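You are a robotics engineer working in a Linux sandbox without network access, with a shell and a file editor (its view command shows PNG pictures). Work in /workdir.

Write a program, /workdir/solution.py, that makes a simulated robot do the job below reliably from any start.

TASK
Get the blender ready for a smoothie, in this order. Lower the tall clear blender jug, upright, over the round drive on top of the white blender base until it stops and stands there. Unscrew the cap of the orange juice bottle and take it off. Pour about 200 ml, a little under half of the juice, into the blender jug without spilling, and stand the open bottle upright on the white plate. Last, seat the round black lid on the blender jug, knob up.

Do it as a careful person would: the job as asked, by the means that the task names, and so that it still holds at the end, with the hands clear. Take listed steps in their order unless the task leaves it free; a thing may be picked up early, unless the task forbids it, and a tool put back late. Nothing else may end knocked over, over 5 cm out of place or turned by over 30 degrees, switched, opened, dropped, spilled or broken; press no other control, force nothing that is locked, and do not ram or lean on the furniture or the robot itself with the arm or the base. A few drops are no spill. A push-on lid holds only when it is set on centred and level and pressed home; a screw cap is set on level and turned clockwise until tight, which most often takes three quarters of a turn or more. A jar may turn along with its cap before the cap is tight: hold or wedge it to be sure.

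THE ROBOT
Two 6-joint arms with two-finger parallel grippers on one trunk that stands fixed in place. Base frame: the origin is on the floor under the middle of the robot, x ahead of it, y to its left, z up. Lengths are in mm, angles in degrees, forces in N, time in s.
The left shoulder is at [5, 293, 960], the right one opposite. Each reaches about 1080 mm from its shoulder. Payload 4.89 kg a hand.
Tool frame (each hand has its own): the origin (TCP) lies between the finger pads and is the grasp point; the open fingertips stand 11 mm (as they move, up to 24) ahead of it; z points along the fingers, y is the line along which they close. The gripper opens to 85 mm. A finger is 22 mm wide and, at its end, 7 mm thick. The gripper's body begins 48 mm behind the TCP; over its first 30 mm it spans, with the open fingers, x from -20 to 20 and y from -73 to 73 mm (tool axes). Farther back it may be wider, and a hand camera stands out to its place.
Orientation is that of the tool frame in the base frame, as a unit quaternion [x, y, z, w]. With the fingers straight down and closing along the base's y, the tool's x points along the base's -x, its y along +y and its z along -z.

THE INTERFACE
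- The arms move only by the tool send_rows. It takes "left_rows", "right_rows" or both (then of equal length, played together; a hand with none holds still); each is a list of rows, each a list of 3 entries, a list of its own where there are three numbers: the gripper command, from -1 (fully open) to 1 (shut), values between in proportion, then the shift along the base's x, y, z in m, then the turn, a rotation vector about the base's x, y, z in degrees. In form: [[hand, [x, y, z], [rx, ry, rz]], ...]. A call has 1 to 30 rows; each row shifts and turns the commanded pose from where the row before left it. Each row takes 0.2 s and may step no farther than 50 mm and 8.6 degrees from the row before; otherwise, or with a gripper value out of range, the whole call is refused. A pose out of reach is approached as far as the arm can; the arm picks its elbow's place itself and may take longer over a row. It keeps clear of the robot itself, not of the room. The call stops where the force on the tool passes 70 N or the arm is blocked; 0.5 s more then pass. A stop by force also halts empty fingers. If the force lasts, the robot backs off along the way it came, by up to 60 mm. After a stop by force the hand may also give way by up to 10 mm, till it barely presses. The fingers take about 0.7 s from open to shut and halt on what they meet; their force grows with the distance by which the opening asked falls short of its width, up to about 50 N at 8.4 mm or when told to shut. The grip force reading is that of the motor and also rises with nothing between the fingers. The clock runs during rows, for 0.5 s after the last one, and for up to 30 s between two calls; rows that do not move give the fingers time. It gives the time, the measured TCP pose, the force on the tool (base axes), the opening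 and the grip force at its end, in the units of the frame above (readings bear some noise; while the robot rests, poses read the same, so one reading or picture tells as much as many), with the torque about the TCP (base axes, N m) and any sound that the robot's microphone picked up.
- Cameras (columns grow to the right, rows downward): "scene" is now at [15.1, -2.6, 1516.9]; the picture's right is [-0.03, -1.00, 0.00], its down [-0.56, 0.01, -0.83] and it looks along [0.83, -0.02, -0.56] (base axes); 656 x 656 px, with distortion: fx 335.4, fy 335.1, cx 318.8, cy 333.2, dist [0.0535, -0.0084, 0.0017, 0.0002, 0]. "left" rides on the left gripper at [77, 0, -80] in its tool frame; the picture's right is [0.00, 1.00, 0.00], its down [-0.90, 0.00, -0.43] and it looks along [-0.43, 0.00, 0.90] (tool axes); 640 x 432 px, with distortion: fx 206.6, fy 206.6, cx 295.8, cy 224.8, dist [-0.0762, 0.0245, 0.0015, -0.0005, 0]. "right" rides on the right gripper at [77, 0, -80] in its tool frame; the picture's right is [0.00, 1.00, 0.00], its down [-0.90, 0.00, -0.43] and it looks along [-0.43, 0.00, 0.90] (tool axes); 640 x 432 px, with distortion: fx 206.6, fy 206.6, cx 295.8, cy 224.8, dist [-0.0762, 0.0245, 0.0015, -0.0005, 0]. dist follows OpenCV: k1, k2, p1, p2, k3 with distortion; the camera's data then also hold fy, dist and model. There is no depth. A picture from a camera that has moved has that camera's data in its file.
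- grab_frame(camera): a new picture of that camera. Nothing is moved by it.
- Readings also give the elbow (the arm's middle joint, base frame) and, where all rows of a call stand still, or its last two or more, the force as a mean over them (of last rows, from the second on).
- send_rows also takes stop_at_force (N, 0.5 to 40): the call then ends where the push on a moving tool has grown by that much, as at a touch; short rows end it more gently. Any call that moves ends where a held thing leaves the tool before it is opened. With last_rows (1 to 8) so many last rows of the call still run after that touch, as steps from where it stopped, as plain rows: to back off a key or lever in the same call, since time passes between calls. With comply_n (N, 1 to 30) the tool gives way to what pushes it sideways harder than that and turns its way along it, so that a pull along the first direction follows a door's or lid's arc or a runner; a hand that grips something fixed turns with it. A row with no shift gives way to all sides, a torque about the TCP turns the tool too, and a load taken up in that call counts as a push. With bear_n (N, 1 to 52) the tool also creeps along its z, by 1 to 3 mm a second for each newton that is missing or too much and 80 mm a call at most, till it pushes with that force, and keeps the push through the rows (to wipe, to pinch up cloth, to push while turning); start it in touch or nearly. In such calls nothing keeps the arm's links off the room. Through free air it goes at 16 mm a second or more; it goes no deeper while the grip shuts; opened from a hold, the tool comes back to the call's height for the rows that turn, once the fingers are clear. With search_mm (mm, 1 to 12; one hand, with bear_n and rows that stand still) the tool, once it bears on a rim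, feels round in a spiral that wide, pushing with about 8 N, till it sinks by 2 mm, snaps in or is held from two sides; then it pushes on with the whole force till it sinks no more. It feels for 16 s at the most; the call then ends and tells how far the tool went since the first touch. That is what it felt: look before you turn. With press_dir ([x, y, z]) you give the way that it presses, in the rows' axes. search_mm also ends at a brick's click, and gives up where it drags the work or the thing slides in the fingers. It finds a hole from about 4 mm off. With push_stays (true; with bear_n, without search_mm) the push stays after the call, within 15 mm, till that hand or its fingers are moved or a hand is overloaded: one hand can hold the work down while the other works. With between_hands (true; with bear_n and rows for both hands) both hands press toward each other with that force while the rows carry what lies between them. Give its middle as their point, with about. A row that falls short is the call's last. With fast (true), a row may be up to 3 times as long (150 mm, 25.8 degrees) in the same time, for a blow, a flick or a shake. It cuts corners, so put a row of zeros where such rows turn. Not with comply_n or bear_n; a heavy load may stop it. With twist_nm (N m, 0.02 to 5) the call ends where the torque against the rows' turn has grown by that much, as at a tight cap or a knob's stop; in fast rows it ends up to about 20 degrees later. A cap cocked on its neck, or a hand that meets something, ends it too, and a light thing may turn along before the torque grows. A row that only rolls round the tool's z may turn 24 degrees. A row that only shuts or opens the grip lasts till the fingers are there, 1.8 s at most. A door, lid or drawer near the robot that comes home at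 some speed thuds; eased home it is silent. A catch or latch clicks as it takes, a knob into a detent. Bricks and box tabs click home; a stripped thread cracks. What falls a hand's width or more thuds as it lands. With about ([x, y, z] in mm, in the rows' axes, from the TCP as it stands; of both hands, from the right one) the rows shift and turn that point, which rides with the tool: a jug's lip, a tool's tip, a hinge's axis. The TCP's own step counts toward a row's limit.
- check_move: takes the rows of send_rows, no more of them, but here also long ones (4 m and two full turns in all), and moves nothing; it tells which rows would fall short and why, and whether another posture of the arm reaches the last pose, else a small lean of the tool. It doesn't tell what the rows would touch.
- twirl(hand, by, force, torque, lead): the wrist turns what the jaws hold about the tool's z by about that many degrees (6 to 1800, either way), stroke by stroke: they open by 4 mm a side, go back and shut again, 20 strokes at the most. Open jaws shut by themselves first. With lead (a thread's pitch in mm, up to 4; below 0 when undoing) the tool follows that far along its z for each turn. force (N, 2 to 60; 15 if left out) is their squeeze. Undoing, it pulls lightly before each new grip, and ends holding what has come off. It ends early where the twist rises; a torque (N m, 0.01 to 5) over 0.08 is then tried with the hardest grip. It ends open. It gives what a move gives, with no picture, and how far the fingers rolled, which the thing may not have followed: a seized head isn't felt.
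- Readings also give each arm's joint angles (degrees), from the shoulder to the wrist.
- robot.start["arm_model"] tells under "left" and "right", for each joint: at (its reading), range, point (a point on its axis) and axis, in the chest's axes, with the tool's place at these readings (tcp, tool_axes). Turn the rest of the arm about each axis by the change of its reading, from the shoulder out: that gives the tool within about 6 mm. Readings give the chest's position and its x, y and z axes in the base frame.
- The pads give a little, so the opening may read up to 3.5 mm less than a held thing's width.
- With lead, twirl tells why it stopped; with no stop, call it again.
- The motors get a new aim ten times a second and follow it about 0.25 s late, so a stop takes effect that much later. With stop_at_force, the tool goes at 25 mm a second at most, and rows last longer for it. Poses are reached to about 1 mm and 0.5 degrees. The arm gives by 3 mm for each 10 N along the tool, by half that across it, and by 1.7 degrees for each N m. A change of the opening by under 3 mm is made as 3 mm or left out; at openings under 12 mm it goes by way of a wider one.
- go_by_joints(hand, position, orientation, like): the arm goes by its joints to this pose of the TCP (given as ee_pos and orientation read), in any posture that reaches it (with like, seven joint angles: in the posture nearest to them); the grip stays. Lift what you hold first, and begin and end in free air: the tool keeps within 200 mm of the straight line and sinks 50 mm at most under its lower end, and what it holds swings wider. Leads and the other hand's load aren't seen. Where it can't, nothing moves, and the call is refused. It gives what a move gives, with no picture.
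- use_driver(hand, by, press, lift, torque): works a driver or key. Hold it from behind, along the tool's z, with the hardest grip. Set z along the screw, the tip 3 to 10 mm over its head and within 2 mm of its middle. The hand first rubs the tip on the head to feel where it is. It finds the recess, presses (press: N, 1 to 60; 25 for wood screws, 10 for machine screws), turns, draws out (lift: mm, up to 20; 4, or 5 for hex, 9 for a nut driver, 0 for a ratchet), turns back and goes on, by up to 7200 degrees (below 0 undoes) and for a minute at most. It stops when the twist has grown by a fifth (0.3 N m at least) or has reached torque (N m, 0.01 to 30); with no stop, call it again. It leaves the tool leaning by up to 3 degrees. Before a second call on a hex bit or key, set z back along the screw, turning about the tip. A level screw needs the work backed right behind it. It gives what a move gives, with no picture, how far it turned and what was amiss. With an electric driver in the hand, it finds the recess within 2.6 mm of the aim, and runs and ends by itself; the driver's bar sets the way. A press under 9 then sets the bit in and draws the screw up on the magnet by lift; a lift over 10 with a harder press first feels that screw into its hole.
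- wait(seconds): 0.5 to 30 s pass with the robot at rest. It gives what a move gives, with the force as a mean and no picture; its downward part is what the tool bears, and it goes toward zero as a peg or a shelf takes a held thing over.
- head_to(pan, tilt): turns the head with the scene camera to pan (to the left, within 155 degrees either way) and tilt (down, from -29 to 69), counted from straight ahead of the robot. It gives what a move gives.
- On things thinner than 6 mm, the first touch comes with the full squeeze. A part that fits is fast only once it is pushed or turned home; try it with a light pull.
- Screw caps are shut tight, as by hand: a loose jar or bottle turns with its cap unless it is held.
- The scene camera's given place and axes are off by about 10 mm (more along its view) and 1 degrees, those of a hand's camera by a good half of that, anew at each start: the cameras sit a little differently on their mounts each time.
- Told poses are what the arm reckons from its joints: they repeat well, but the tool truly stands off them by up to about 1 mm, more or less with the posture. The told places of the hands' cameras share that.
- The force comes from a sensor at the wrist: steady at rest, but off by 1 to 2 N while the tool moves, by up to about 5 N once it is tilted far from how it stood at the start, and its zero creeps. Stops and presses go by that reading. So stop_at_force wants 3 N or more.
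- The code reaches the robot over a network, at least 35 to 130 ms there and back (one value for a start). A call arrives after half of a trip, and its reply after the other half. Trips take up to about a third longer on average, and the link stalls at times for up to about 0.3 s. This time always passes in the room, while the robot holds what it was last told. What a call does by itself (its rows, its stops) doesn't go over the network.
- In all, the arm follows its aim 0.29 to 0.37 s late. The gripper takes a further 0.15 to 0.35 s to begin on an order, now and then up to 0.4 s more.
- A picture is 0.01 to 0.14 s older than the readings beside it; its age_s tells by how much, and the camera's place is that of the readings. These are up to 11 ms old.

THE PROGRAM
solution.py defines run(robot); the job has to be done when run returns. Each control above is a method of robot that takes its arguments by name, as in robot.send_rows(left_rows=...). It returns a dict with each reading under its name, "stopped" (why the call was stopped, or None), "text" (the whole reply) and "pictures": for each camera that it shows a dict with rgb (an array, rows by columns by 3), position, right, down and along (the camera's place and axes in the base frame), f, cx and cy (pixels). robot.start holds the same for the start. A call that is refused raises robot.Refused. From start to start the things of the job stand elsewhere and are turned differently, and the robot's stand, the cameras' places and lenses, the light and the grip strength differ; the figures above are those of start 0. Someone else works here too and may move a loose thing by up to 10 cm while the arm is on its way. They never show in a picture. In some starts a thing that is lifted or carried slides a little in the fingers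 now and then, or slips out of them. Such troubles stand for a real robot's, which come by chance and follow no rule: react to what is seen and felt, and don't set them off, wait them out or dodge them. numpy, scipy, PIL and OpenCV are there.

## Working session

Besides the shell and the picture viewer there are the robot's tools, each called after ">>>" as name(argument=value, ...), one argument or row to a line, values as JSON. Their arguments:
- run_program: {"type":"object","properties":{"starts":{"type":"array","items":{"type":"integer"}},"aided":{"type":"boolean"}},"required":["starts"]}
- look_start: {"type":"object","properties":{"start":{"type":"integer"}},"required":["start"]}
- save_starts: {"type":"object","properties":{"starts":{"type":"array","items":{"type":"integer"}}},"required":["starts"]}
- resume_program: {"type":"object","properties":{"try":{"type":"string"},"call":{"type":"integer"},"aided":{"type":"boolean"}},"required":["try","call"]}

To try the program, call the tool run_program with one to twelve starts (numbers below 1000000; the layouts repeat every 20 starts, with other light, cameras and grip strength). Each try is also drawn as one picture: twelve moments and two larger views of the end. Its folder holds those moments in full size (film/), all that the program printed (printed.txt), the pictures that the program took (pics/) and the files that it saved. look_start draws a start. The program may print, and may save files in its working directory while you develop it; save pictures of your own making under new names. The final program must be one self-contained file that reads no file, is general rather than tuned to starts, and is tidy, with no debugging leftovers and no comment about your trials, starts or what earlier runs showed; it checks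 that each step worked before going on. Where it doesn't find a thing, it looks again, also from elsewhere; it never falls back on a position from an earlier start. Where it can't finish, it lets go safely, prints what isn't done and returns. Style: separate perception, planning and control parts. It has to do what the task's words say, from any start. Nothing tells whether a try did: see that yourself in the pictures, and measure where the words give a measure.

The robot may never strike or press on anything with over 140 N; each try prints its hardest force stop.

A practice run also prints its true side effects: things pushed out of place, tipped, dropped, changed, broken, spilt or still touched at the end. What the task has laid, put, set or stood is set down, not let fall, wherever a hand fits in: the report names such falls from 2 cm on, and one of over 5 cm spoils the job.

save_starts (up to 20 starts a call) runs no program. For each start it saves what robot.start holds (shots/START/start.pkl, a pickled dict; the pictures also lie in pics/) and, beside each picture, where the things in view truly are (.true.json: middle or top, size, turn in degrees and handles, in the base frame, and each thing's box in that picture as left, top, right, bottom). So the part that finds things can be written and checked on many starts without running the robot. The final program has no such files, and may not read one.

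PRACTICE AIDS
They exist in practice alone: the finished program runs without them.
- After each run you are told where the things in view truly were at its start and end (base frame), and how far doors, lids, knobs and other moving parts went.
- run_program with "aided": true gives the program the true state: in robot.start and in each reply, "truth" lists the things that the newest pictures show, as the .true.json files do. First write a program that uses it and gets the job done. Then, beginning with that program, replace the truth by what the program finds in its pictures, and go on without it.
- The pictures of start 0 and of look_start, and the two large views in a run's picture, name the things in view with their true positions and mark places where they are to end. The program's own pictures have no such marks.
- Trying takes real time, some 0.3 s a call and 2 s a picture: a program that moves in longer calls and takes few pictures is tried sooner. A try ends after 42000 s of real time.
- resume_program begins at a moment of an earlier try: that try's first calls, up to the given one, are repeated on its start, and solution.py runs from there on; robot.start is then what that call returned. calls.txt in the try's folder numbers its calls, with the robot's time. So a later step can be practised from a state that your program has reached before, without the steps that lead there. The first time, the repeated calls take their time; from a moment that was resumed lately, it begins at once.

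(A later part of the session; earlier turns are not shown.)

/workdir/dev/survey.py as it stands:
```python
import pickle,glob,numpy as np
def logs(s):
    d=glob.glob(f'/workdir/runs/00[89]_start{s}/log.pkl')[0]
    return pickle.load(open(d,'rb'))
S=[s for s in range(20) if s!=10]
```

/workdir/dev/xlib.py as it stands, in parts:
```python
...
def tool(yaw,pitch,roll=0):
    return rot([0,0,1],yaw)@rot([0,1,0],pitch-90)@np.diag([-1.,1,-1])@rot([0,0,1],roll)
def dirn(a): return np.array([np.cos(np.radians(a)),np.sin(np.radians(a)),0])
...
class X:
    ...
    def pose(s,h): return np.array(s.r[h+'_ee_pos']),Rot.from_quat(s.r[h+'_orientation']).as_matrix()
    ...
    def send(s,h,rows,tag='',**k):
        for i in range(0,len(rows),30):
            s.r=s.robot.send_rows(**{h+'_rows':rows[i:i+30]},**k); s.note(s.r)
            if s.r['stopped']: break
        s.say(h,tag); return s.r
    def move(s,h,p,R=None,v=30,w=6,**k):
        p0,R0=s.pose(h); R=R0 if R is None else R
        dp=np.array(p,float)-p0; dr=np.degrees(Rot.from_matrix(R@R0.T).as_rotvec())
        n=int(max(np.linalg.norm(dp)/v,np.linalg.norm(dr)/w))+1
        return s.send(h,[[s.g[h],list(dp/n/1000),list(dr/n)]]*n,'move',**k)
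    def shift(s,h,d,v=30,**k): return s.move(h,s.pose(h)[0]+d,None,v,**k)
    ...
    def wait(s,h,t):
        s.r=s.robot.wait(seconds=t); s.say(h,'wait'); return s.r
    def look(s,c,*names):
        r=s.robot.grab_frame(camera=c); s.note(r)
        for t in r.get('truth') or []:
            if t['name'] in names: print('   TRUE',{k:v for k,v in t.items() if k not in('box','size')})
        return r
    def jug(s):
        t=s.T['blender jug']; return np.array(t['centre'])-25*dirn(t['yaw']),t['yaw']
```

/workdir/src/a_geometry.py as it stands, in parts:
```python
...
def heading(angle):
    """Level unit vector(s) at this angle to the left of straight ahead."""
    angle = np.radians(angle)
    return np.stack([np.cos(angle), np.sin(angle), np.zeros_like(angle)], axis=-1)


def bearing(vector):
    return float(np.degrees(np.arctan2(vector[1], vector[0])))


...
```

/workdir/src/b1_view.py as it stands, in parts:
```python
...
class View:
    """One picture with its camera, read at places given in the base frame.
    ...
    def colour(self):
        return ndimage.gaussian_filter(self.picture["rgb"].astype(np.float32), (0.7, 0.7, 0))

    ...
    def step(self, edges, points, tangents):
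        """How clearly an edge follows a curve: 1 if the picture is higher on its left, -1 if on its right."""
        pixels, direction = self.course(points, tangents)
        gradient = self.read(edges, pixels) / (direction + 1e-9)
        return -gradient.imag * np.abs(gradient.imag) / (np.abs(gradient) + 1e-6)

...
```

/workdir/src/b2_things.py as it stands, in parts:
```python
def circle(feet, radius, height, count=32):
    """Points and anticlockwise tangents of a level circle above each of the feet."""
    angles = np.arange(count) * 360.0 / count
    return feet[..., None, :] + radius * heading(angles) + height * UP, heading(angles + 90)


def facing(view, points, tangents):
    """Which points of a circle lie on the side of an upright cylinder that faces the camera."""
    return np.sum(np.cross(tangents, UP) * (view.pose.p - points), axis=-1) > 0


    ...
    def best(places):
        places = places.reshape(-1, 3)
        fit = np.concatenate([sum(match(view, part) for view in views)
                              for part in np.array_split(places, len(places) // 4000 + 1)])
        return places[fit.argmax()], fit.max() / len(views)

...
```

```bash
cd /workdir; cat dev/xlib.py; for i in 2 3 4 5 6; do echo "#### e$i"; cat dev/e$i.py; done; cat dev/lib.py; head -20 runs/010_start1/printed.txt | cut -c1-400; ls runs
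```

```text
import numpy as np, time
from scipy.spatial.transform import Rotation as Rot
np.set_printoptions(precision=1,suppress=True,linewidth=170)
def rot(axis,deg):
    a=np.array(axis,float); a/=np.linalg.norm(a)
    return Rot.from_rotvec(a*np.radians(deg)).as_matrix()
def tool(yaw,pitch,roll=0):
    return rot([0,0,1],yaw)@rot([0,1,0],pitch-90)@np.diag([-1.,1,-1])@rot([0,0,1],roll)
def dirn(a): return np.array([np.cos(np.radians(a)),np.sin(np.radians(a)),0])
Z=np.array([0,0,1.])
def G(gap): return float(np.clip(1-2*gap/85,-1,1))
class X:
    def __init__(s,robot):
        s.robot=robot; s.r=robot.start; s.T={}; s.note(s.r)
        s.g={h:(1 if s.r[h+'_grip_force']>10 else G(s.r[h+'_finger_gap'])) for h in('left','right')}
    def note(s,r):
        for t in r.get('truth') or []: s.T[t['name']]=t
    def pose(s,h): return np.array(s.r[h+'_ee_pos']),Rot.from_quat(s.r[h+'_orientation']).as_matrix()
    def say(s,h,tag):
        r=s.r; print(tag,h,r['time'],r[h+'_ee_pos'],'q',np.round(r[h+'_joint angles']).astype(int).tolist(),'F',r[h+'_force'],r[h+'_torque'],'gap',r[h+'_finger_gap'],r[h+'_grip_force'],r['stopped'],{k:v for k,v in r.items() if k.split('_')[0] not in('left','right') and k not in('text','stopped','time','truth','pictures','chest position','chest axes','head pan, tilt') and 'joints allow' not in k})
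    def send(s,h,rows,tag='',**k):
        for i in range(0,len(rows),30):
            s.r=s.robot.send_rows(**{h+'_rows':rows[i:i+30]},**k); s.note(s.r)
            if s.r['stopped']: break
        s.say(h,tag); return s.r
    def move(s,h,p,R=None,v=30,w=6,**k):
        p0,R0=s.pose(h); R=R0 if R is None else R
        dp=np.array(p,float)-p0; dr=np.degrees(Rot.from_matrix(R@R0.T).as_rotvec())
        n=int(max(np.linalg.norm(dp)/v,np.linalg.norm(dr)/w))+1
        return s.send(h,[[s.g[h],list(dp/n/1000),list(dr/n)]]*n,'move',**k)
    def shift(s,h,d,v=30,**k): return s.move(h,s.pose(h)[0]+d,None,v,**k)
    def grip(s,h,gap,n=3):
        s.g[h]=G(gap); return s.send(h,[[s.g[h],[0,0,0],[0,0,0]]]*n,'grip')
    def wait(s,h,t):
        s.r=s.robot.wait(seconds=t); s.say(h,'wait'); return s.r
    def look(s,c,*names):
        r=s.robot.grab_frame(camera=c); s.note(r)
        for t in r.get('truth') or []:
            if t['name'] in names: print('   TRUE',{k:v for k,v in t.items() if k not in('box','size')})
        return r
    def jug(s):
        t=s.T['blender jug']; return np.array(t['centre'])-25*dirn(t['yaw']),t['yaw']
#### e2
def run(robot):
    x=X(robot); L='left'; Rr='right'
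    J,h=x.jug(); B=np.array(x.T['blender']['centre'])
    x.move('right',(430,-300,1300),tool(-10,70))
    psi=-20; R=tool(psi,50); off=66*dirn(psi-90)
    p=np.r_[J[:2],1135-14]+off
    x.move(L,p+100*Z-20*dirn(psi),R); x.grip(L,50)
    x.move(L,p+45*Z,R); x.move(L,p,R,v=10)
    x.grip(L,0,5)
    R2=rot(dirn(psi),3)@R
    x.move(L,p+190*Z,R2,v=15); x.look(L,'blender jug')
    x.move(L,np.r_[B[:2],1135-14+165]+off,R2,v=15); x.look(L,'blender jug')
    J,h=x.jug(); x.shift(L,np.r_[(B-J)[:2],0]); x.look(L,'blender jug')
    x.shift(L,-30*Z,v=1.5,stop_at_force=8); x.wait(L,1); x.look(L,'blender jug')
    x.shift(L,-3*Z,v=1.5); x.wait(L,1); x.look(L,'blender jug')
    x.shift(L,-3*Z,v=1.5); x.wait(L,1); x.look(L,'blender jug')
    x.grip(L,50,5); x.look(L,'blender jug','blender')
    x.shift(L,60*Z,v=10); x.look(L,'blender jug')
    x.move(L,(500,200,1330),tool(0,80))
    O=np.array(x.T['orange juice bottle']['centre']); O[2]=1020
    psi=15; R=tool(psi,20)
    x.move(Rr,(470,-200,1250),tool(psi,45))
    x.move(Rr,O-90*R[:,2],R); x.look(Rr); x.wait(Rr,2)
    x.move(Rr,O-4*dirn(psi),R,v=8,stop_at_force=6); x.look(Rr,'orange juice bottle')
    x.grip(Rr,66,4); x.look(Rr,'orange juice bottle')
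    x.grip(Rr,0,4); x.look(Rr,'orange juice bottle','lid')
    C=np.array(x.T['lid']['centre'])
    x.grip(L,65); x.move(L,C+90*Z,tool(0,90)); x.look(L); x.look('scene')
    x.move(L,C+12*Z,tool(0,90),v=10); x.look(L); x.look(Rr)
    r=robot.twirl(hand=L,by=-360,force=30,lead=-3,torque=2); x.r=r; print(r['text']); x.look(Rr,'orange juice bottle','lid'); x.look(L); x.look('scene')
#### e3
def run(robot):
    x=X(robot); L='left'; Rr='right'
    x.shift(L,60*Z,v=10); x.move(L,(540,120,1200),tool(0,90)); x.move(L,(540,150,965)); x.shift(L,-40*Z,v=2,stop_at_force=4); x.grip(L,55); x.shift(L,60*Z); x.look(L,'lid')
    x.move(L,(560,150,1200),tool(0,70))
    x.move(L,(640,130,1240),tool(-45,35))
    for i in range(3): x.wait(Rr,2)
    p0,R0=x.pose(Rr)
    top=R0.T@(np.array([540,-69,1128])-p0); up=R0.T@Z
    x.shift(Rr,20*Z,v=5); x.look(Rr,'orange juice bottle')
    for i in range(3): x.wait(Rr,2)
    x.shift(Rr,(0,-90,210),v=15)
    J=np.array([770.5,-21.7,1285]); psi=15; d=dirn(psi+90); ax=np.cross(Z,d)
    lip=J-30*d+42*Z
    def at(th,lift=0,back=0):
        R=rot(ax,th)@R0; l=top+17*(R0.T@d)
        return lip+lift*Z-back*d-R@l,R
    x.move(Rr,*at(0,40,110),v=15); x.wait(Rr,2)
    x.move(Rr,*at(45,35,40),v=15,w=4); x.wait(Rr,2); x.look('scene'); x.look(L)
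    x.move(Rr,*at(60,12,5),v=10,w=2); x.wait(Rr,2); x.wait(Rr,2)
    for th in range(64,88,2):
        x.move(Rr,*at(th),v=10,w=1); x.wait(Rr,1); x.wait(Rr,2); print('THETA',th); r=x.look(L,'orange juice bottle','blender jug')
        if th in(70,76,82): x.look('scene'); x.look(Rr)
    x.move(Rr,*at(60,12,5),v=10,w=3); x.wait(Rr,2); x.wait(Rr,2)
    x.move(Rr,*at(45,35,40),v=15,w=4); x.wait(Rr,2)
    x.move(Rr,*at(0,40,110),v=15,w=4); x.wait(Rr,2); x.look(L); x.look('scene'); x.look(Rr)
#### e4
def run(robot):
    x=X(robot); L='left'; Rr='right'
    for i in range(4): x.wait(Rr,8)
    x.move(L,(560,250,1250),tool(0,60))
    P=np.array([557,-381,0]); psi=-15; R=tool(psi,20)
    x.move(Rr,(640,-290,1260),R,v=20); x.move(Rr,P-4*dirn(psi)+1050*Z,R,v=15); x.look(Rr,'orange juice bottle'); x.wait(Rr,1)
    x.shift(Rr,-40*Z,v=1.5,stop_at_force=5); x.wait(Rr,1); x.look(Rr,'orange juice bottle'); x.look('scene')
    x.grip(Rr,85,4); x.shift(Rr,-50*R[:,2]+15*Z,v=8); x.look(Rr,'orange juice bottle'); x.move(Rr,(520,-330,1250),tool(-15,50))
    K=np.array([541,410,0]); psi=20; R=tool(psi,55)
    x.grip(L,62)
    p=K-5*dirn(psi)+983*Z
    x.move(L,p+100*Z,R); x.look(L); x.move(L,p+15*Z,R); x.look(L)
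    x.shift(L,-30*Z,v=1.5,stop_at_force=4); x.wait(L,1); x.shift(L,3*Z); x.grip(L,0,5); x.look(L,'blender lid')
    z=x.pose(L)[0][2]
    x.shift(L,30*Z,v=6); x.wait(L,2); x.look(L,'blender lid')
    x.move(L,(560,330,1250),tool(0,55),v=20); x.look(L,'blender lid')
    psi=-15; R=tool(psi,55); J=np.array([770.5,-21.7,0])
    x.move(L,(600,200,z+385),R,v=20)
    x.move(L,J-5*dirn(psi)+(z+375)*Z,R,v=20); x.look(L,'blender lid','blender jug'); x.move(Rr,(620,-200,1330),tool(45,35)); x.look(Rr,'blender lid'); x.wait(L,1)
    x.shift(L,-45*Z,v=1.5,stop_at_force=5); x.wait(L,1); x.look(Rr,'blender lid','blender jug')
    for i in range(5):
        x.shift(L,-3*Z,v=1.5); x.wait(L,.5); x.look(Rr,'blender lid')
    x.grip(L,70); x.shift(L,40*Z); x.look(L,'blender lid','blender jug'); x.look(Rr)
#### e5
import cv2, pickle
def find_front(p):
    pos=np.array(p['position']); R=np.array([p['right'],p['down'],p['along']]); k=p['dist']
    g=np.log(p['rgb'].mean(2)+10).astype(np.float32)
    d=np.arange(300,700,2.); t=np.arange(-400,500,15.)
    P=d[:,None,None]*np.array([1,0,0])+t[None,:,None]*np.array([0,1,0])+[0,0,900]
    c=(P-pos)@R.T; x=c[...,0]/c[...,2]; y=c[...,1]/c[...,2]; r=x*x+y*y; kk=1+k[0]*r+k[1]*r*r
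    v=cv2.remap(g,(x*kk*p['f']+p['cx']).astype(np.float32),(y*kk*p['fy']+p['cy']).astype(np.float32),cv2.INTER_LINEAR,borderMode=cv2.BORDER_REPLICATE)
    s=np.clip(v[:-6]-v[6:],-1,2).mean(1); s=np.convolve(s,np.ones(5)/5,'same'); return d[s.argmax()+3]
def run(robot):
    x=X(robot); f=find_front(robot.start['pictures']['scene']); print('front',f)
    log=[]
    def shot(h,tag):
        r=robot.grab_frame(camera=h)
        log.append(dict(tag=tag,cam=h,pic=r['pictures'][h],truth=r.get('truth'),read={k:v for k,v in x.r.items() if k not in('pictures','truth','text','arm_model')}))
    for h in('scene','left','right'):
        log.append(dict(tag='start',cam=h,pic=robot.start['pictures'][h],truth=robot.start.get('truth'),read={k:v for k,v in x.r.items() if k not in('pictures','truth','text','arm_model')}))
    L=[((f+110,220,1350),0,45),((f+50,330,1230),0,85),((f+110,300,1230),-60,65),((f+60,100,1250),0,80),((f+80,150,1250),60,70),((f+170,30,1250),-15,60),((f+20,330,1330),0,85)]
    R=[((f+130,-220,1350),0,45),((f+30,-260,1230),0,85),((f+80,-200,1250),50,70),((f+60,-100,1250),0,80),((f+90,-200,1250),-60,70),((f+170,-100,1250),20,55)]
    for h,S in(('left',L),('right',R)):
        for i,(p,y,t) in enumerate(S):
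            x.move(h,p,tool(y,t),v=45,w=8); shot(h,f'{h}{i}')
            if i==0:
                for g in (42,0):
                    x.grip(h,g,2); shot(h,f'{h}{i}_g{g}')
                x.g[h]=-1.
    shot('scene','end')
    pickle.dump(log,open('log.pkl','wb'))
#### e6
def say(s,h,tag):
    r=s.r; print(tag,r[h+'_ee_pos'],'F',r[h+'_force'],r[h+'_torque'],r[h+'_finger_gap'],r['stopped'],r.get('heard'))
X.say=say
def run(robot):
    robot.start=robot.wait(seconds=.5); x=X(robot); L='left'; x.say(L,'s')
    x.shift(L,8*Z,v=1); x.wait(L,.5); x.look('right','blender lid')
    x.shift(L,6*Z,v=1); x.wait(L,.5); x.look('right','blender lid')
    x.shift(L,-14*Z,v=1.5,stop_at_force=6)
    for n in (25,48):
        r=x.send(L,[[1,[0,0,0],[0,0,0]]]*15,'bear',bear_n=n,press_dir=[0,0,-1]); print(r['text'][:300]); x.look('right','blender lid')
    for i in range(4): x.shift(L,4*Z,v=1); x.wait(L,.5); x.look('right','blender lid')
import sys,pickle,time,glob,cv2,os
sys.path.insert(0,'/workdir/dev')
for _f in sorted(glob.glob('/workdir/src/*.py'),key=lambda f:os.path.basename(f).replace('a_','a1')): exec(compile(open(_f).read(),_f,'exec'))
np.set_printoptions(precision=2,suppress=True,linewidth=170)
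from survey import logs,S
def toolpose(e):
    h=e['cam']; return Pose(np.array(e['read'][h+'_ee_pos']),Rotation.from_quat(e['read'][h+'_orientation']).as_matrix())
def truth(L):
    T={t['name']:t for e in L for t in e['truth']}; f=lambda n:at_height(T[n]['centre'],930)
    return dict(jug=f('blender jug')-25*heading(T['blender jug']['yaw']),handle=T['blender jug']['yaw'],base=f('blender'),bottle=f('lid'),plate=f('side plate'),lid=f('blender lid'))
def crop(v,curves,size=480,g=.55,pad=12,dots=True):
    uv=np.concatenate([v.pixels(c).ravel() for c in curves]); m=(uv.real.max()+uv.real.min())/2+.5j*(uv.imag.max()+uv.imag.min()); h=max(np.ptp(uv.real),np.ptp(uv.imag))/2+pad
    s=size/(2*h); M=np.array([[s,0,size/2-s*m.real],[0,s,size/2-s*m.imag]])
    im=cv2.warpAffine(v.picture['rgb'][:,:,::-1].copy(),M,(size,size),flags=cv2.INTER_CUBIC); im=(255*(im/255.)**g).astype(np.uint8)
    if dots:
      for p in (uv-m)*s+size/2*(1+1j):
        if abs(p)<1e4: cv2.circle(im,(int(p.real*16),int(p.imag*16)),16,(0,255,0),-1,cv2.LINE_AA,4)
    return im
def sheet(ims,cols,out='/workdir/view/m.png'):
    ims=list(ims)
    while len(ims)%cols: ims.append(ims[0]*0)
    cv2.imwrite(out,np.vstack([np.hstack(ims[i:i+cols]) for i in range(0,len(ims),cols)]))
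def label(im,t): return cv2.putText(np.ascontiguousarray(im),t,(5,18),0,.55,(0,255,255),1)
s [764.6, -19.9, 1322.3] F [5.2, -2.5, 19.9] [0.17, 0.17, -0.01] 50.4 None None
move [765.2, -20.1, 1322.6] F [0.3, 0.3, 7.0] [0.04, 0.11, -0.02] 50.4 None None
wait [765.3, -20.1, 1322.5] F [1.3, -0.7, 6.5] [-0.03, -0.07, -0.06] 50.4 None None
   TRUE {'name': 'blender lid', 'centre': [770.0, -22.0, 1292.0], 'yaw': -149.0, 'tilt': 0, 'foot_top_z': [1273.0, 1312.0], 'handles': [[770.0, -22.0, 1306.0]]}
move [766.8, -20.3, 1326.1] F [1.4, 0.1, -0.3] [-0.03, 0.28, -0.01] 50.4 None None
wait [766.8, -20.2, 1326.2] F [1.2, 0.2, -0.2] [-0.04, 0.27, -0.02] 50.4 None None
   TRUE {'name': 'blender lid', 'centre': [771.0, -22.0, 1296.0], 'yaw': -149.0, 'tilt': 1, 'foot_top_z': [1275.0, 1316.0], 'handles': [[771.0, -22.0, 1309.0]]}
move [765.5, -20.1, 1322.8] F [1.6, -0.4, 0.7] [0.02, 0.13, 0.04] 50.4 stopped in row 7 (left hand): the force on the tool changed by as much as was asked; the commanded pose now lies on the row's line, as far along as the tool got None
bear [764.5, -19.8, 1322.5] F [5.8, -2.0, 24.5] [0.2, 0.27, 0.0] 50.4 None None
time: 353.2
left_ee_pos: [764.5, -19.8, 1322.5]
left_orientation: [0.124, 0.943, -0.039, 0.306]
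left_force: [5.8, -2.0, 24.5]
left_mean force: [5.93, -1.88, 22.09]
left_torque: [0.2, 0.27, 0.0]
left_finger_gap: 50.4
left_grip_force: 48.2
left_joint angles: [24.3, 34.4, 0.0, 33.1, 103.0, 95.5, 7.5]
l
   TRUE {'name': 'blender lid', 'centre': [770.0, -21.0, 1292.0], 'yaw': -149.0, 'tilt': 0, 'foot_top_z': [1273.0, 1312.0], 'handles': [[769.0, -21.0, 1306.0]]}
002_start1
003_start1
004_start1
005_start1
006_start1
007_start1
008_start0
008_start1
008_start2
008_start3
008_start4
008_start5
008_start6
008_start7
008_start8
008_start9
009_start11
009_start12
009_start13
009_start14
009_start15
009_start16
009_start17
009_start18
009_start19
010_start1
```

```bash
cd /workdir; ls runs/007_start1; wc -l runs/007_start1/calls.txt; sed -n '160,190p' runs/007_start1/calls.txt | cut -c1-170; ls runs/007_start1/pics | head -8; ls runs/006_start1/pics | grep png | tr '\n' ' '; ls runs/005_start1/pics | grep png | tr '\n' ' '; sed -n '28,48p' runs/006_start1/calls.txt | cut -c1-150
```

```text
calls.txt
film
film.png
pics
printed.txt
solution.py
192 runs/007_start1/calls.txt
160 303.6 s send_rows
161 306.2 s wait
162 306.3 s grab_frame
163 309.6 s send_rows
164 309.6 s grab_frame
165 312.3 s send_rows
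166 316.0 s send_rows
167 316.0 s grab_frame
168 318.9 s send_rows
169 319.0 s grab_frame
170 320.5 s wait
171 325.8 s send_rows
172 327.4 s wait
173 327.4 s grab_frame
174 328.7 s send_rows
175 329.8 s wait
176 329.9 s grab_frame
177 331.2 s send_rows
178 332.2 s wait
179 332.3 s grab_frame
180 333.6 s send_rows
181 334.7 s wait
182 334.7 s grab_frame
183 336.0 s send_rows
184 337.1 s wait
185 337.1 s grab_frame
186 338.4 s send_rows
187 339.5 s wait
188 339.5 s grab_frame
189 342.1 s send_rows
190 343.2 s send_rows
173_right.json
173_right.png
177_right.json
177_right.png
178_scene.json
178_scene.png
181_right.json
181_right.png
065_left.png 074_right.png 086_scene.png 087_left.png 095_left.png 100_left.png 104_left.png 109_left.png 110_scene.png 111_right.png 115_left.png 120_left.png 124_left.png 125_scene.png 126_right.png 130_left.png 135_left.png 139_left.png 140_scene.png 141_right.png 145_left.png 150_left.png 159_left.png 160_scene.png 161_right.png 000_left.png 000_right.png 000_scene.png 010_left.png 013_left.png 015_left.png 019_left.png 022_left.png 026_left.png 028_left.png 031_left.png 036_right.png 040_right.png 043_right.png 045_right.png 049_left.png 050_scene.png 052_left.png 053_right.png 056_right.png 057_left.png 058_scene.png 28 44.4 s send_rows
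29 44.5 s grab_frame
30 47.0 s wait
31 51.2 s send_rows
32 51.3 s grab_frame
33 53.2 s send_rows
34 53.2 s grab_frame
35 55.1 s send_rows
36 55.2 s grab_frame
37 57.1 s send_rows
38 59.8 s send_rows
39 59.9 s grab_frame
40 59.9 s grab_frame
41 62.2 s send_rows
42 62.3 s grab_frame
43 62.4 s grab_frame
44 86.1 s twirl
45 88.2 s send_rows
46 92.9 s send_rows
47 95.2 s send_rows
48 97.5 s send_rows
```

```bash
cd /workdir; cat dev/mont.py; python3 dev/mont.py view/m.png 3 0.7 runs/005_start1/pics/036_right.png runs/005_start1/pics/040_right.png runs/005_start1/pics/045_right.png runs/005_start1/pics/049_left.png runs/005_start1/pics/052_left.png runs/005_start1/pics/057_left.png runs/006_start1/pics/087_left.png runs/006_start1/pics/150_left.png runs/006_start1/pics/159_left.png
```

```text
import sys,cv2,numpy as np,os
# mont.py out cols [gamma] files...
out,cols=sys.argv[1],int(sys.argv[2]); g=float(sys.argv[3]); fs=sys.argv[4:]
ims=[]
for f in fs:
    im=cv2.imread(f); im=(255*(im/255.)**g).astype(np.uint8)
    cv2.putText(im,'/'.join(f.split('/')[-3:]).replace('pics/','')[-28:],(5,18),0,.5,(0,255,255),1); ims.append(im)
H=max(i.shape[0] for i in ims); W=max(i.shape[1] for i in ims)
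ims=[cv2.copyMakeBorder(i,0,H-i.shape[0],0,W-i.shape[1],0) for i in ims]
while len(ims)%cols: ims.append(ims[0]*0)
cv2.imwrite(out,np.vstack([np.hstack(ims[i:i+cols]) for i in range(0,len(ims),cols)]))
```

View /workdir/view/m.png

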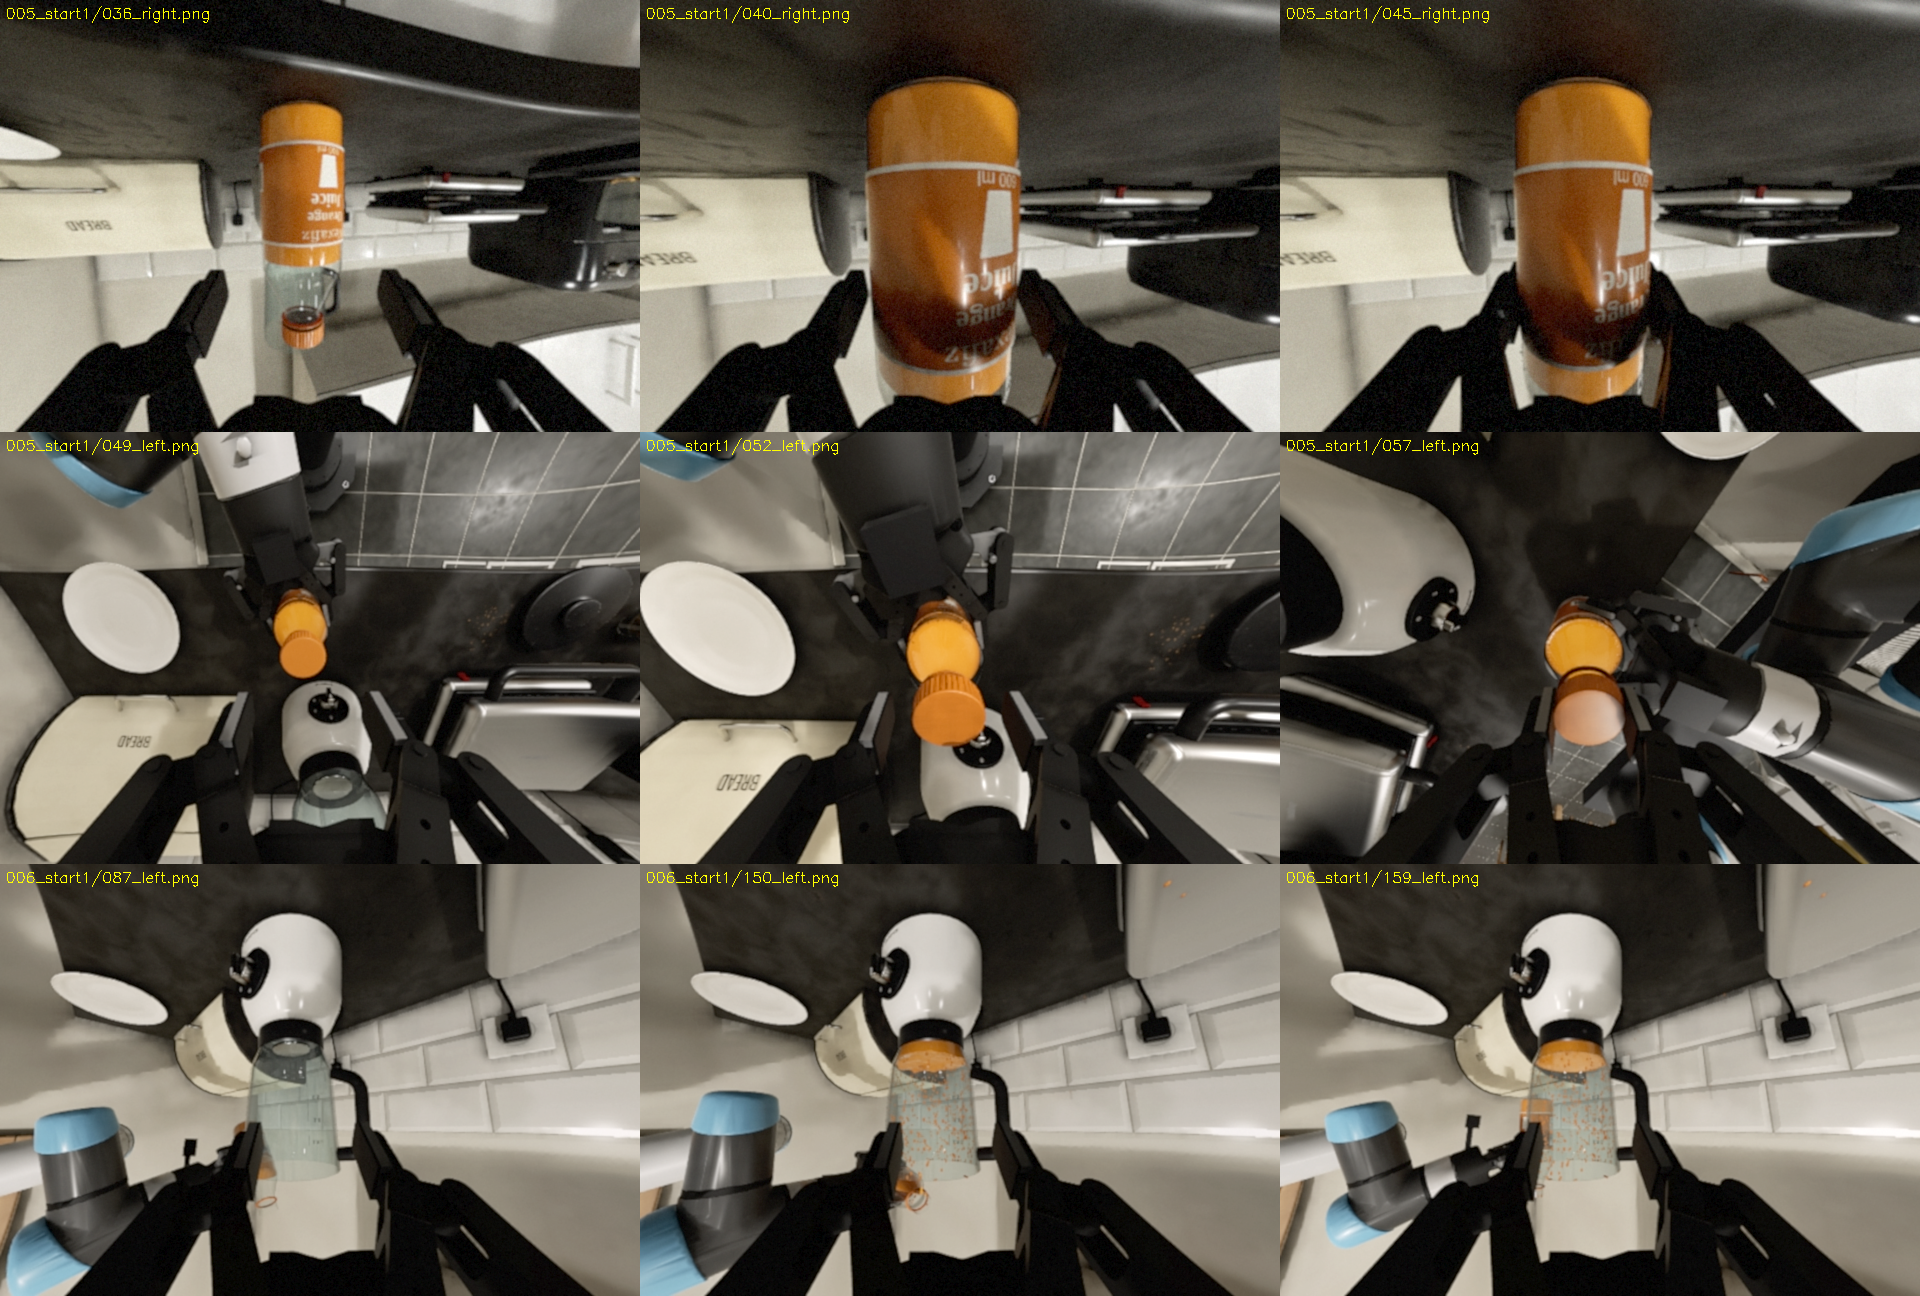

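```bash
cd /workdir; cat > dev/e7.py <<'EOF'
def say(s,h,tag):
    if tag in('move','grip'): return
    r=s.r; print(tag,r[h+'_ee_pos'],'F',r[h+'_force'],r[h+'_torque'],r[h+'_finger_gap'],(r['stopped'] or '')[:30],r.get('heard'))
X.say=say
def run(robot):
    robot.start=robot.wait(seconds=.5); x=X(robot); L='left'; x.say(L,'s')
    p0,R0=x.pose(L)
    def T(tag):
        x.look('right'); t=x.T['blender lid']; J,h=x.jug(); print('  ',tag,'lid',t['centre'],t['tilt'],'jug',J,x.T['blender jug']['tilt'])
    T('start')
    for off in ((2,0),(4,0),(7,0),(0,4),(0,-7),(-4,0),(-10,0)):
        x.move(L,np.r_[p0[:2]+off,1342],R0,v=6); x.move(L,np.r_[p0[:2]+off,1342],R0,v=6)
        x.shift(L,-26*Z,v=1.5,stop_at_force=5); x.wait(L,.5); T(str(off))
        x.shift(L,np.r_[0,0,1342-x.pose(L)[0][2]],v=3)
    x.move(L,np.r_[p0[:2],1342],R0,v=6); x.shift(L,-26*Z,v=1.5,stop_at_force=5)
    x.send(L,[[1,[0,0,0],[0,0,0]]]*15,'bear',bear_n=48,press_dir=[0,0,-1])
    for i in range(8): x.shift(L,4*Z,v=2); x.wait(L,.5)
    T('pulled')
    x.shift(L,30*Z); x.move(L,(560,330,1370),tool(0,55))
    Rr='right'; J,h=x.jug(); print('handle',h)
    x.move(Rr,(560,-220,1300),tool(0,70)); 
    for by in (-100,-200):
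        t=x.r['time']; x.r=robot.twirl(hand=Rr,by=by,force=10); R=x.pose(Rr)[1]; print('twirl',by,x.r['time']-t,np.degrees(Rot.from_matrix(R@tool(0,70).T).as_rotvec()),x.r['right_joint angles'],x.r['text'].split('\n')[0][:200])
        x.g[Rr]=-1; x.move(Rr,(560,-220,1300),tool(0,70))
    for z in (1160,1220):
        R=tool(10,20); x.move(Rr,np.r_[(J-110*dirn(10))[:2],z+20],R); x.look(Rr)
EOF
cat dev/xlib.py dev/e7.py > solution.py
```

```text
(no output)
```

>>> resume_program(
  try="runs/007_start1",
  call=170,
  aided=true,
)

```text
start 1: the program ran to its end; ended at 425 s after 75 calls; force stops 0; side effects: blender lid is still touched; picture: runs/011_start1/film.png
truly, at the start (base frame, mm): blender jug middle [578.0, 99.0, 1033.0], turned 84.0 degrees; blender middle [770.0, -20.0, 1005.0], turned -90.0 degrees; orange juice bottle middle [539.0, -70.0, 1029.0], turned -109.0 degrees; side plate middle [557.0, -381.0, 940.0], turned 80.0 degrees; blender lid middle [541.0, 410.0, 949.0], turned -113.0 degrees; lid middle [539.0, -70.0, 1123.0], turned -109.0 degrees
truly, at the end (base frame, mm): blender jug middle [775.0, 1.0, 1183.0], turned 80.0 degrees; blender middle [770.0, -20.0, 1005.0], turned -90.0 degrees; orange juice bottle middle [558.0, -381.0, 1035.0], turned -140.0 degrees; side plate middle [557.0, -381.0, 940.0], turned 80.0 degrees; blender lid middle [565.0, 329.0, 1340.0], turned -135.0 degrees; blender speed dial middle [677.0, -20.0, 1015.0], turned to 0.0 degrees (shut 0.0, open 120.0); lid middle [540.0, 150.0, 938.0], turned 71.0 degrees; bread bin lid middle [785.0, -370.0, 1046.0], turned to -0.0 degrees (shut 0.0, open 78.0); sandwich press plate middle [783.0, 370.0, 1023.0], turned to -0.0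 degrees (shut 0.0, open 100.0); sandwich press switch middle [669.0, 260.0, 958.0], turned to -7.0 degrees (shut -7.0, open 7.0); blender cord middle [999.0, -89.0, 949.0]
truly, parts that move: blender speed dial turns from 0 (shut) to 120 (open) degrees: 0 at the start, 0 to 0 on the way, 0 at the end; bread bin lid turns from 0 (shut) to 78 (open) degrees: -0 at the start, -0 to -0 on the way, -0 at the end; sandwich press switch turns from -7 (shut) to 7 (open) degrees: -7 at the start, -7 to -7 on the way, -7 at the end; sandwich press plate turns from 0 (shut) to 100 (open) degrees: -0 at the start, -0 to -0 on the way, -0 at the end; air fryer basket slides from 0 (shut) to 195 (open) mm: 0 at the start, 0 to 0 on the way, 0 at the end
s [765.8, -20.6, 1354.3] F [1.3, 0.1, 0.2] [0.0, 0.29, 0.01] 50.4  None
   start lid [769.0, -22.0, 1324.0] 5 jug [ 770.5  -21.8 1183. ] 0
wait [768.1, -20.6, 1327.8] F [1.9, -0.3, 1.0] [-0.02, 0.19, 0.03] 50.4  None
   (2, 0) lid [772.0, -22.0, 1297.0] 4 jug [ 770.5  -21.8 1183. ] 0
wait [770.3, -20.2, 1327.7] F [1.2, 0.2, 1.5] [-0.05, 0.18, 0.02] 50.4  None
   (4, 0) lid [774.0, -21.0, 1297.0] 4 jug [ 770.5  -21.8 1183. ] 0
wait [772.2, -20.8, 1327.3] F [-1.1, -0.3, 0.3] [0.04, 0.21, 0.05] 50.4  None
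   (7, 0) lid [776.0, -22.0, 1297.0] 5 jug [ 770.5  -21.8 1183. ] 0
wait [765.5, -17.3, 1328.0] F [1.5, -0.2, 1.7] [-0.05, 0.16, 0.02] 50.4  None
   (0, 4) lid [769.0, -18.0, 1298.0] 5 jug [ 771.   -21.8 1183. ] 0
wait [765.9, -27.0, 1328.5] F [1.8, 1.9, 1.5] [0.0, 0.16, 0.05] 50.4  None
   (0, -7) lid [770.0, -28.0, 1298.0] 5 jug [ 771.1  -23.7 1183. ] 0
wait [761.3, -20.6, 1330.6] F [2.1, -0.6, 1.5] [-0.02, 0.35, 0.05] 50.4  None
   (-4, 0) lid [765.0, -21.0, 1300.0] 5 jug [ 771.1  -23.7 1183. ] 0
wait [755.4, -20.8, 1334.1] F [1.8, 0.1, 0.8] [-0.03, 0.32, 0.01] 50.4  None
   (-10, 0) lid [759.0, -22.0, 1304.0] 4 jug [ 771.1  -23.7 1183. ] 0
bear [762.6, -19.2, 1322.5] F [10.3, -3.5, 45.9] [-0.19, -0.06, -0.04] 50.4  None
wait [763.3, -19.7, 1322.3] F [8.9, -2.8, 38.4] [-0.15, -0.06, -0.03] 50.4  None
wait [763.6, -20.0, 1322.3] F [7.3, -1.9, 31.8] [-0.12, -0.14, 0.01] 50.4  None
wait [763.7, -20.0, 1322.3] F [4.4, -0.2, 24.4] [-0.16, -0.13, -0.01] 50.4  None
wait [763.8, -20.2, 1322.0] F [2.0, 0.8, 19.1] [-0.16, -0.1, 0.0] 50.4  None
wait [764.0, -20.3, 1322.1] F [-0.3, 1.5, 13.1] [-0.1, 0.0, 0.05] 50.4  None
wait [765.0, -20.1, 1322.4] F [-0.6, 0.4, 5.3] [-0.14, -0.12, 0.03] 50.4  None
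wait [766.6, -20.5, 1322.9] F [1.3, -0.4, 0.8] [-0.09, 0.15, -0.03] 50.4  None
wait [766.3, -20.5, 1326.3] F [1.3, -0.3, -0.8] [0.01, 0.21, 0.01] 50.4  None
   pulled lid [771.0, -22.0, 1296.0] 1 jug [ 770.7  -23.6 1183. ] 0
handle 80.0
twirl -100 3.1000000000000227 [-0.  -0.   0.1] [8.7, -3.7, 0.0, 77.5, 93.5, 92.9, 8.1] time: 414.6
twirl -200 3.400000000000034 [-0.  -0.   0.1] [8.7, -3.8, 0.0, 77.6, 93.5, 93.0, 8.1] time: 419.6
```

```bash
cd /workdir; ls runs/011_start1/pics/*.png | tail -2; python3 - <<'EOF'
import cv2,glob,numpy as np
fs=sorted(glob.glob('/workdir/runs/011_start1/pics/*.png'))[-2:]
ims=[cv2.resize(cv2.imread(f)[60:400,170:430][::-1,::-1],None,fx=3,fy=3,interpolation=cv2.INTER_CUBIC) for f in fs]
cv2.imwrite('/workdir/view/m.png',np.hstack(ims))
EOF
```

```text
runs/011_start1/pics/285_right.png
runs/011_start1/pics/287_right.png
```

View /workdir/view/m.png

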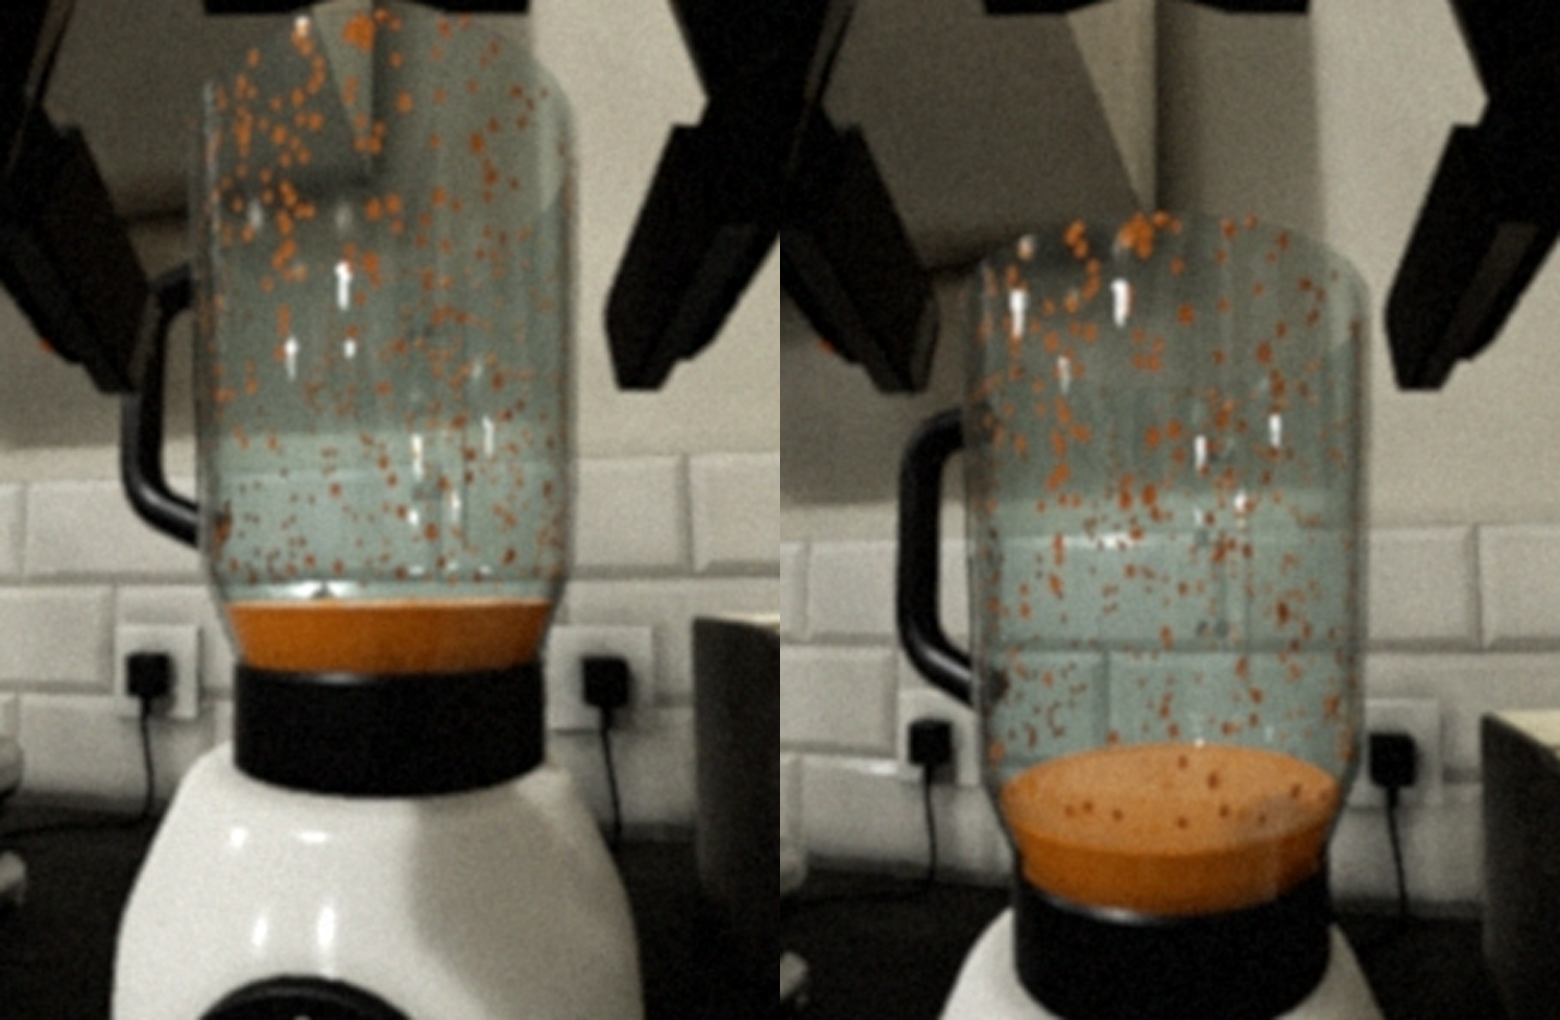

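```bash
cd /workdir; python3 -c "
import json;print(json.load(open('runs/011_start1/pics/285_right.json')))"; ls runs/011_start1/pics | tail -5; cat > dev/pics.py <<'EOF'
import json,cv2,numpy as np
def load(f):
    d=json.load(open(f.replace('.png','.json'))); d=d.get('camera',d) if isinstance(d.get('camera'),dict) else d
    d['rgb']=cv2.imread(f)[:,:,::-1].copy()
    d.setdefault('f',d.get('fx')); return d
EOF
cat > dev/t_level.py <<'EOF'
from lib import *
from pics import load
M=pickle.load(open('/workdir/dev/mounts.pkl','rb'))
foot=np.array([770.7,-23.6,1080])
vs=[View(load(f'/workdir/runs/011_start1/pics/{n}_right.png'),M[1,'right']) for n in (285,287)]
for v in vs:
    print(v.pose.p)
    t=v.pose.p-foot; a=bearing(t)
    # near wall profile
    for r in (50,):
        hs=np.arange(20,70,1.); pts=foot+r*heading(a)+hs[:,None]*UP
        print(np.round(v.at(v.orange,pts),1)); print(np.round(v.at(v.light,pts)))
    for h in (31,35,40,45,49):
        ss=np.arange(-70,70,.5); pts=foot+ss[:,None]*heading(a+90)+h*UP; o=v.at(v.colour[...,0]-v.colour[...,2],pts); k=ss[o>.5*np.percentile(o,80)]
        d=np.hypot(*t[:2]); print(h,k.min(),k.max(),'r',np.ptp(k)/2*d/np.hypot(d,np.ptp(k)/2))
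v=vs[1]; best=[]
for h in np.arange(40,62,.5):
    for r in np.arange(48,64,.5):
        c=circle(foot,r,h,64); far=~facing(v,*c); best.append((v.step(v.orange_edges,*c)[far].mean(),h,r))
print(sorted(best)[-5:])
EOF
cd dev; python3 t_level.py
```

```text
{'position': [561.9, -60.4, 1134.6], 'right': [-0.1689, 0.9856, 0.0023], 'down': [-0.0928, -0.0183, 0.9955], 'along': [0.9812, 0.1679, 0.0945], 'f': 206.6, 'cx': 295.8, 'cy': 224.8, 'fy': 206.6, 'dist': [-0.0762, 0.0245, 0.0015, -0.0005, 0], 'model': 'radial', 'age_s': 0.072}
275_right.png
285_right.json
285_right.png
287_right.json
287_right.png
[ 561.21  -62.56 1133.2 ]
[0.  0.  0.  0.  0.  0.  0.  0.  0.  0.  0.  0.3 0.7 0.9 1.  1.  1.  1.  1.  1.  1.  1.  1.  1.  1.  1.  1.  1.  1.  0.6 0.2 0.  0.  0.  0.  0.  0.  0.  0.  0.  0.  0.
 0.  0.  0.  0.  0.  0.  0.  0. ]
[  3.   4.   4.   3.   3.   3.   2.   2.   4.   7.  12.  18.  29.  40.  47.  49.  49.  53.  55.  56.  58.  61.  63.  65.  66.  67.  64.  66.  83. 119. 148. 153. 152.
 152. 145. 130. 114. 110. 116. 127. 131. 124. 121. 131. 140. 139. 135. 138. 144. 147.]
31 -48.5 45.0 r 45.66388985417821
35 -49.5 47.5 r 47.29048643270345
40 -51.5 50.5 r 49.59913466173694
45 -53.5 53.0 r 51.66127271525522
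49 -55.0 55.0 r 53.25459852550969
[ 562.82  -63.86 1193.7 ]
[0.  0.  0.  0.  0.  0.  0.  0.  0.  0.  0.  0.4 0.7 1.  1.  1.  1.  1.  1.  1.  1.  1.  1.  1.  1.  1.  1.  1.  1.  0.9 0.9 0.9 0.9 0.9 0.9 0.9 0.9 0.8 0.8 0.8 0.8 0.7
 0.7 0.8 0.8 0.8 0.7 0.7 0.7 0.6]
[  5.   6.   5.   5.   3.   1.   1.   2.   7.  13.  17.  26.  37.  41.  42.  46.  52.  55.  56.  56.  56.  57.  58.  59.  59.  61.  74.  90. 100. 107. 107. 107. 108.
 109. 111. 112. 113. 114. 116. 118. 119. 120. 120. 115. 113. 118. 121. 124. 125. 125.]
31 -50.5 49.0 r 48.43113535727737
35 -52.5 51.0 r 50.270377652950394
40 -54.5 54.5 r 52.77970791211299
45 -55.5 56.0 r 53.9125965746707
49 -54.5 55.5 r 53.23345010031854
[(np.float64(0.7164393976168373), np.float64(48.5), np.float64(55.5)), (np.float64(0.7192323643948282), np.float64(48.5), np.float64(55.0)), (np.float64(0.7198101367969312), np.float64(49.0), np.float64(55.0)), (np.float64(0.7214289821932419), np.float64(49.0), np.float64(54.0)), (np.float64(0.7244155392788362), np.float64(49.0), np.float64(54.5))]
```

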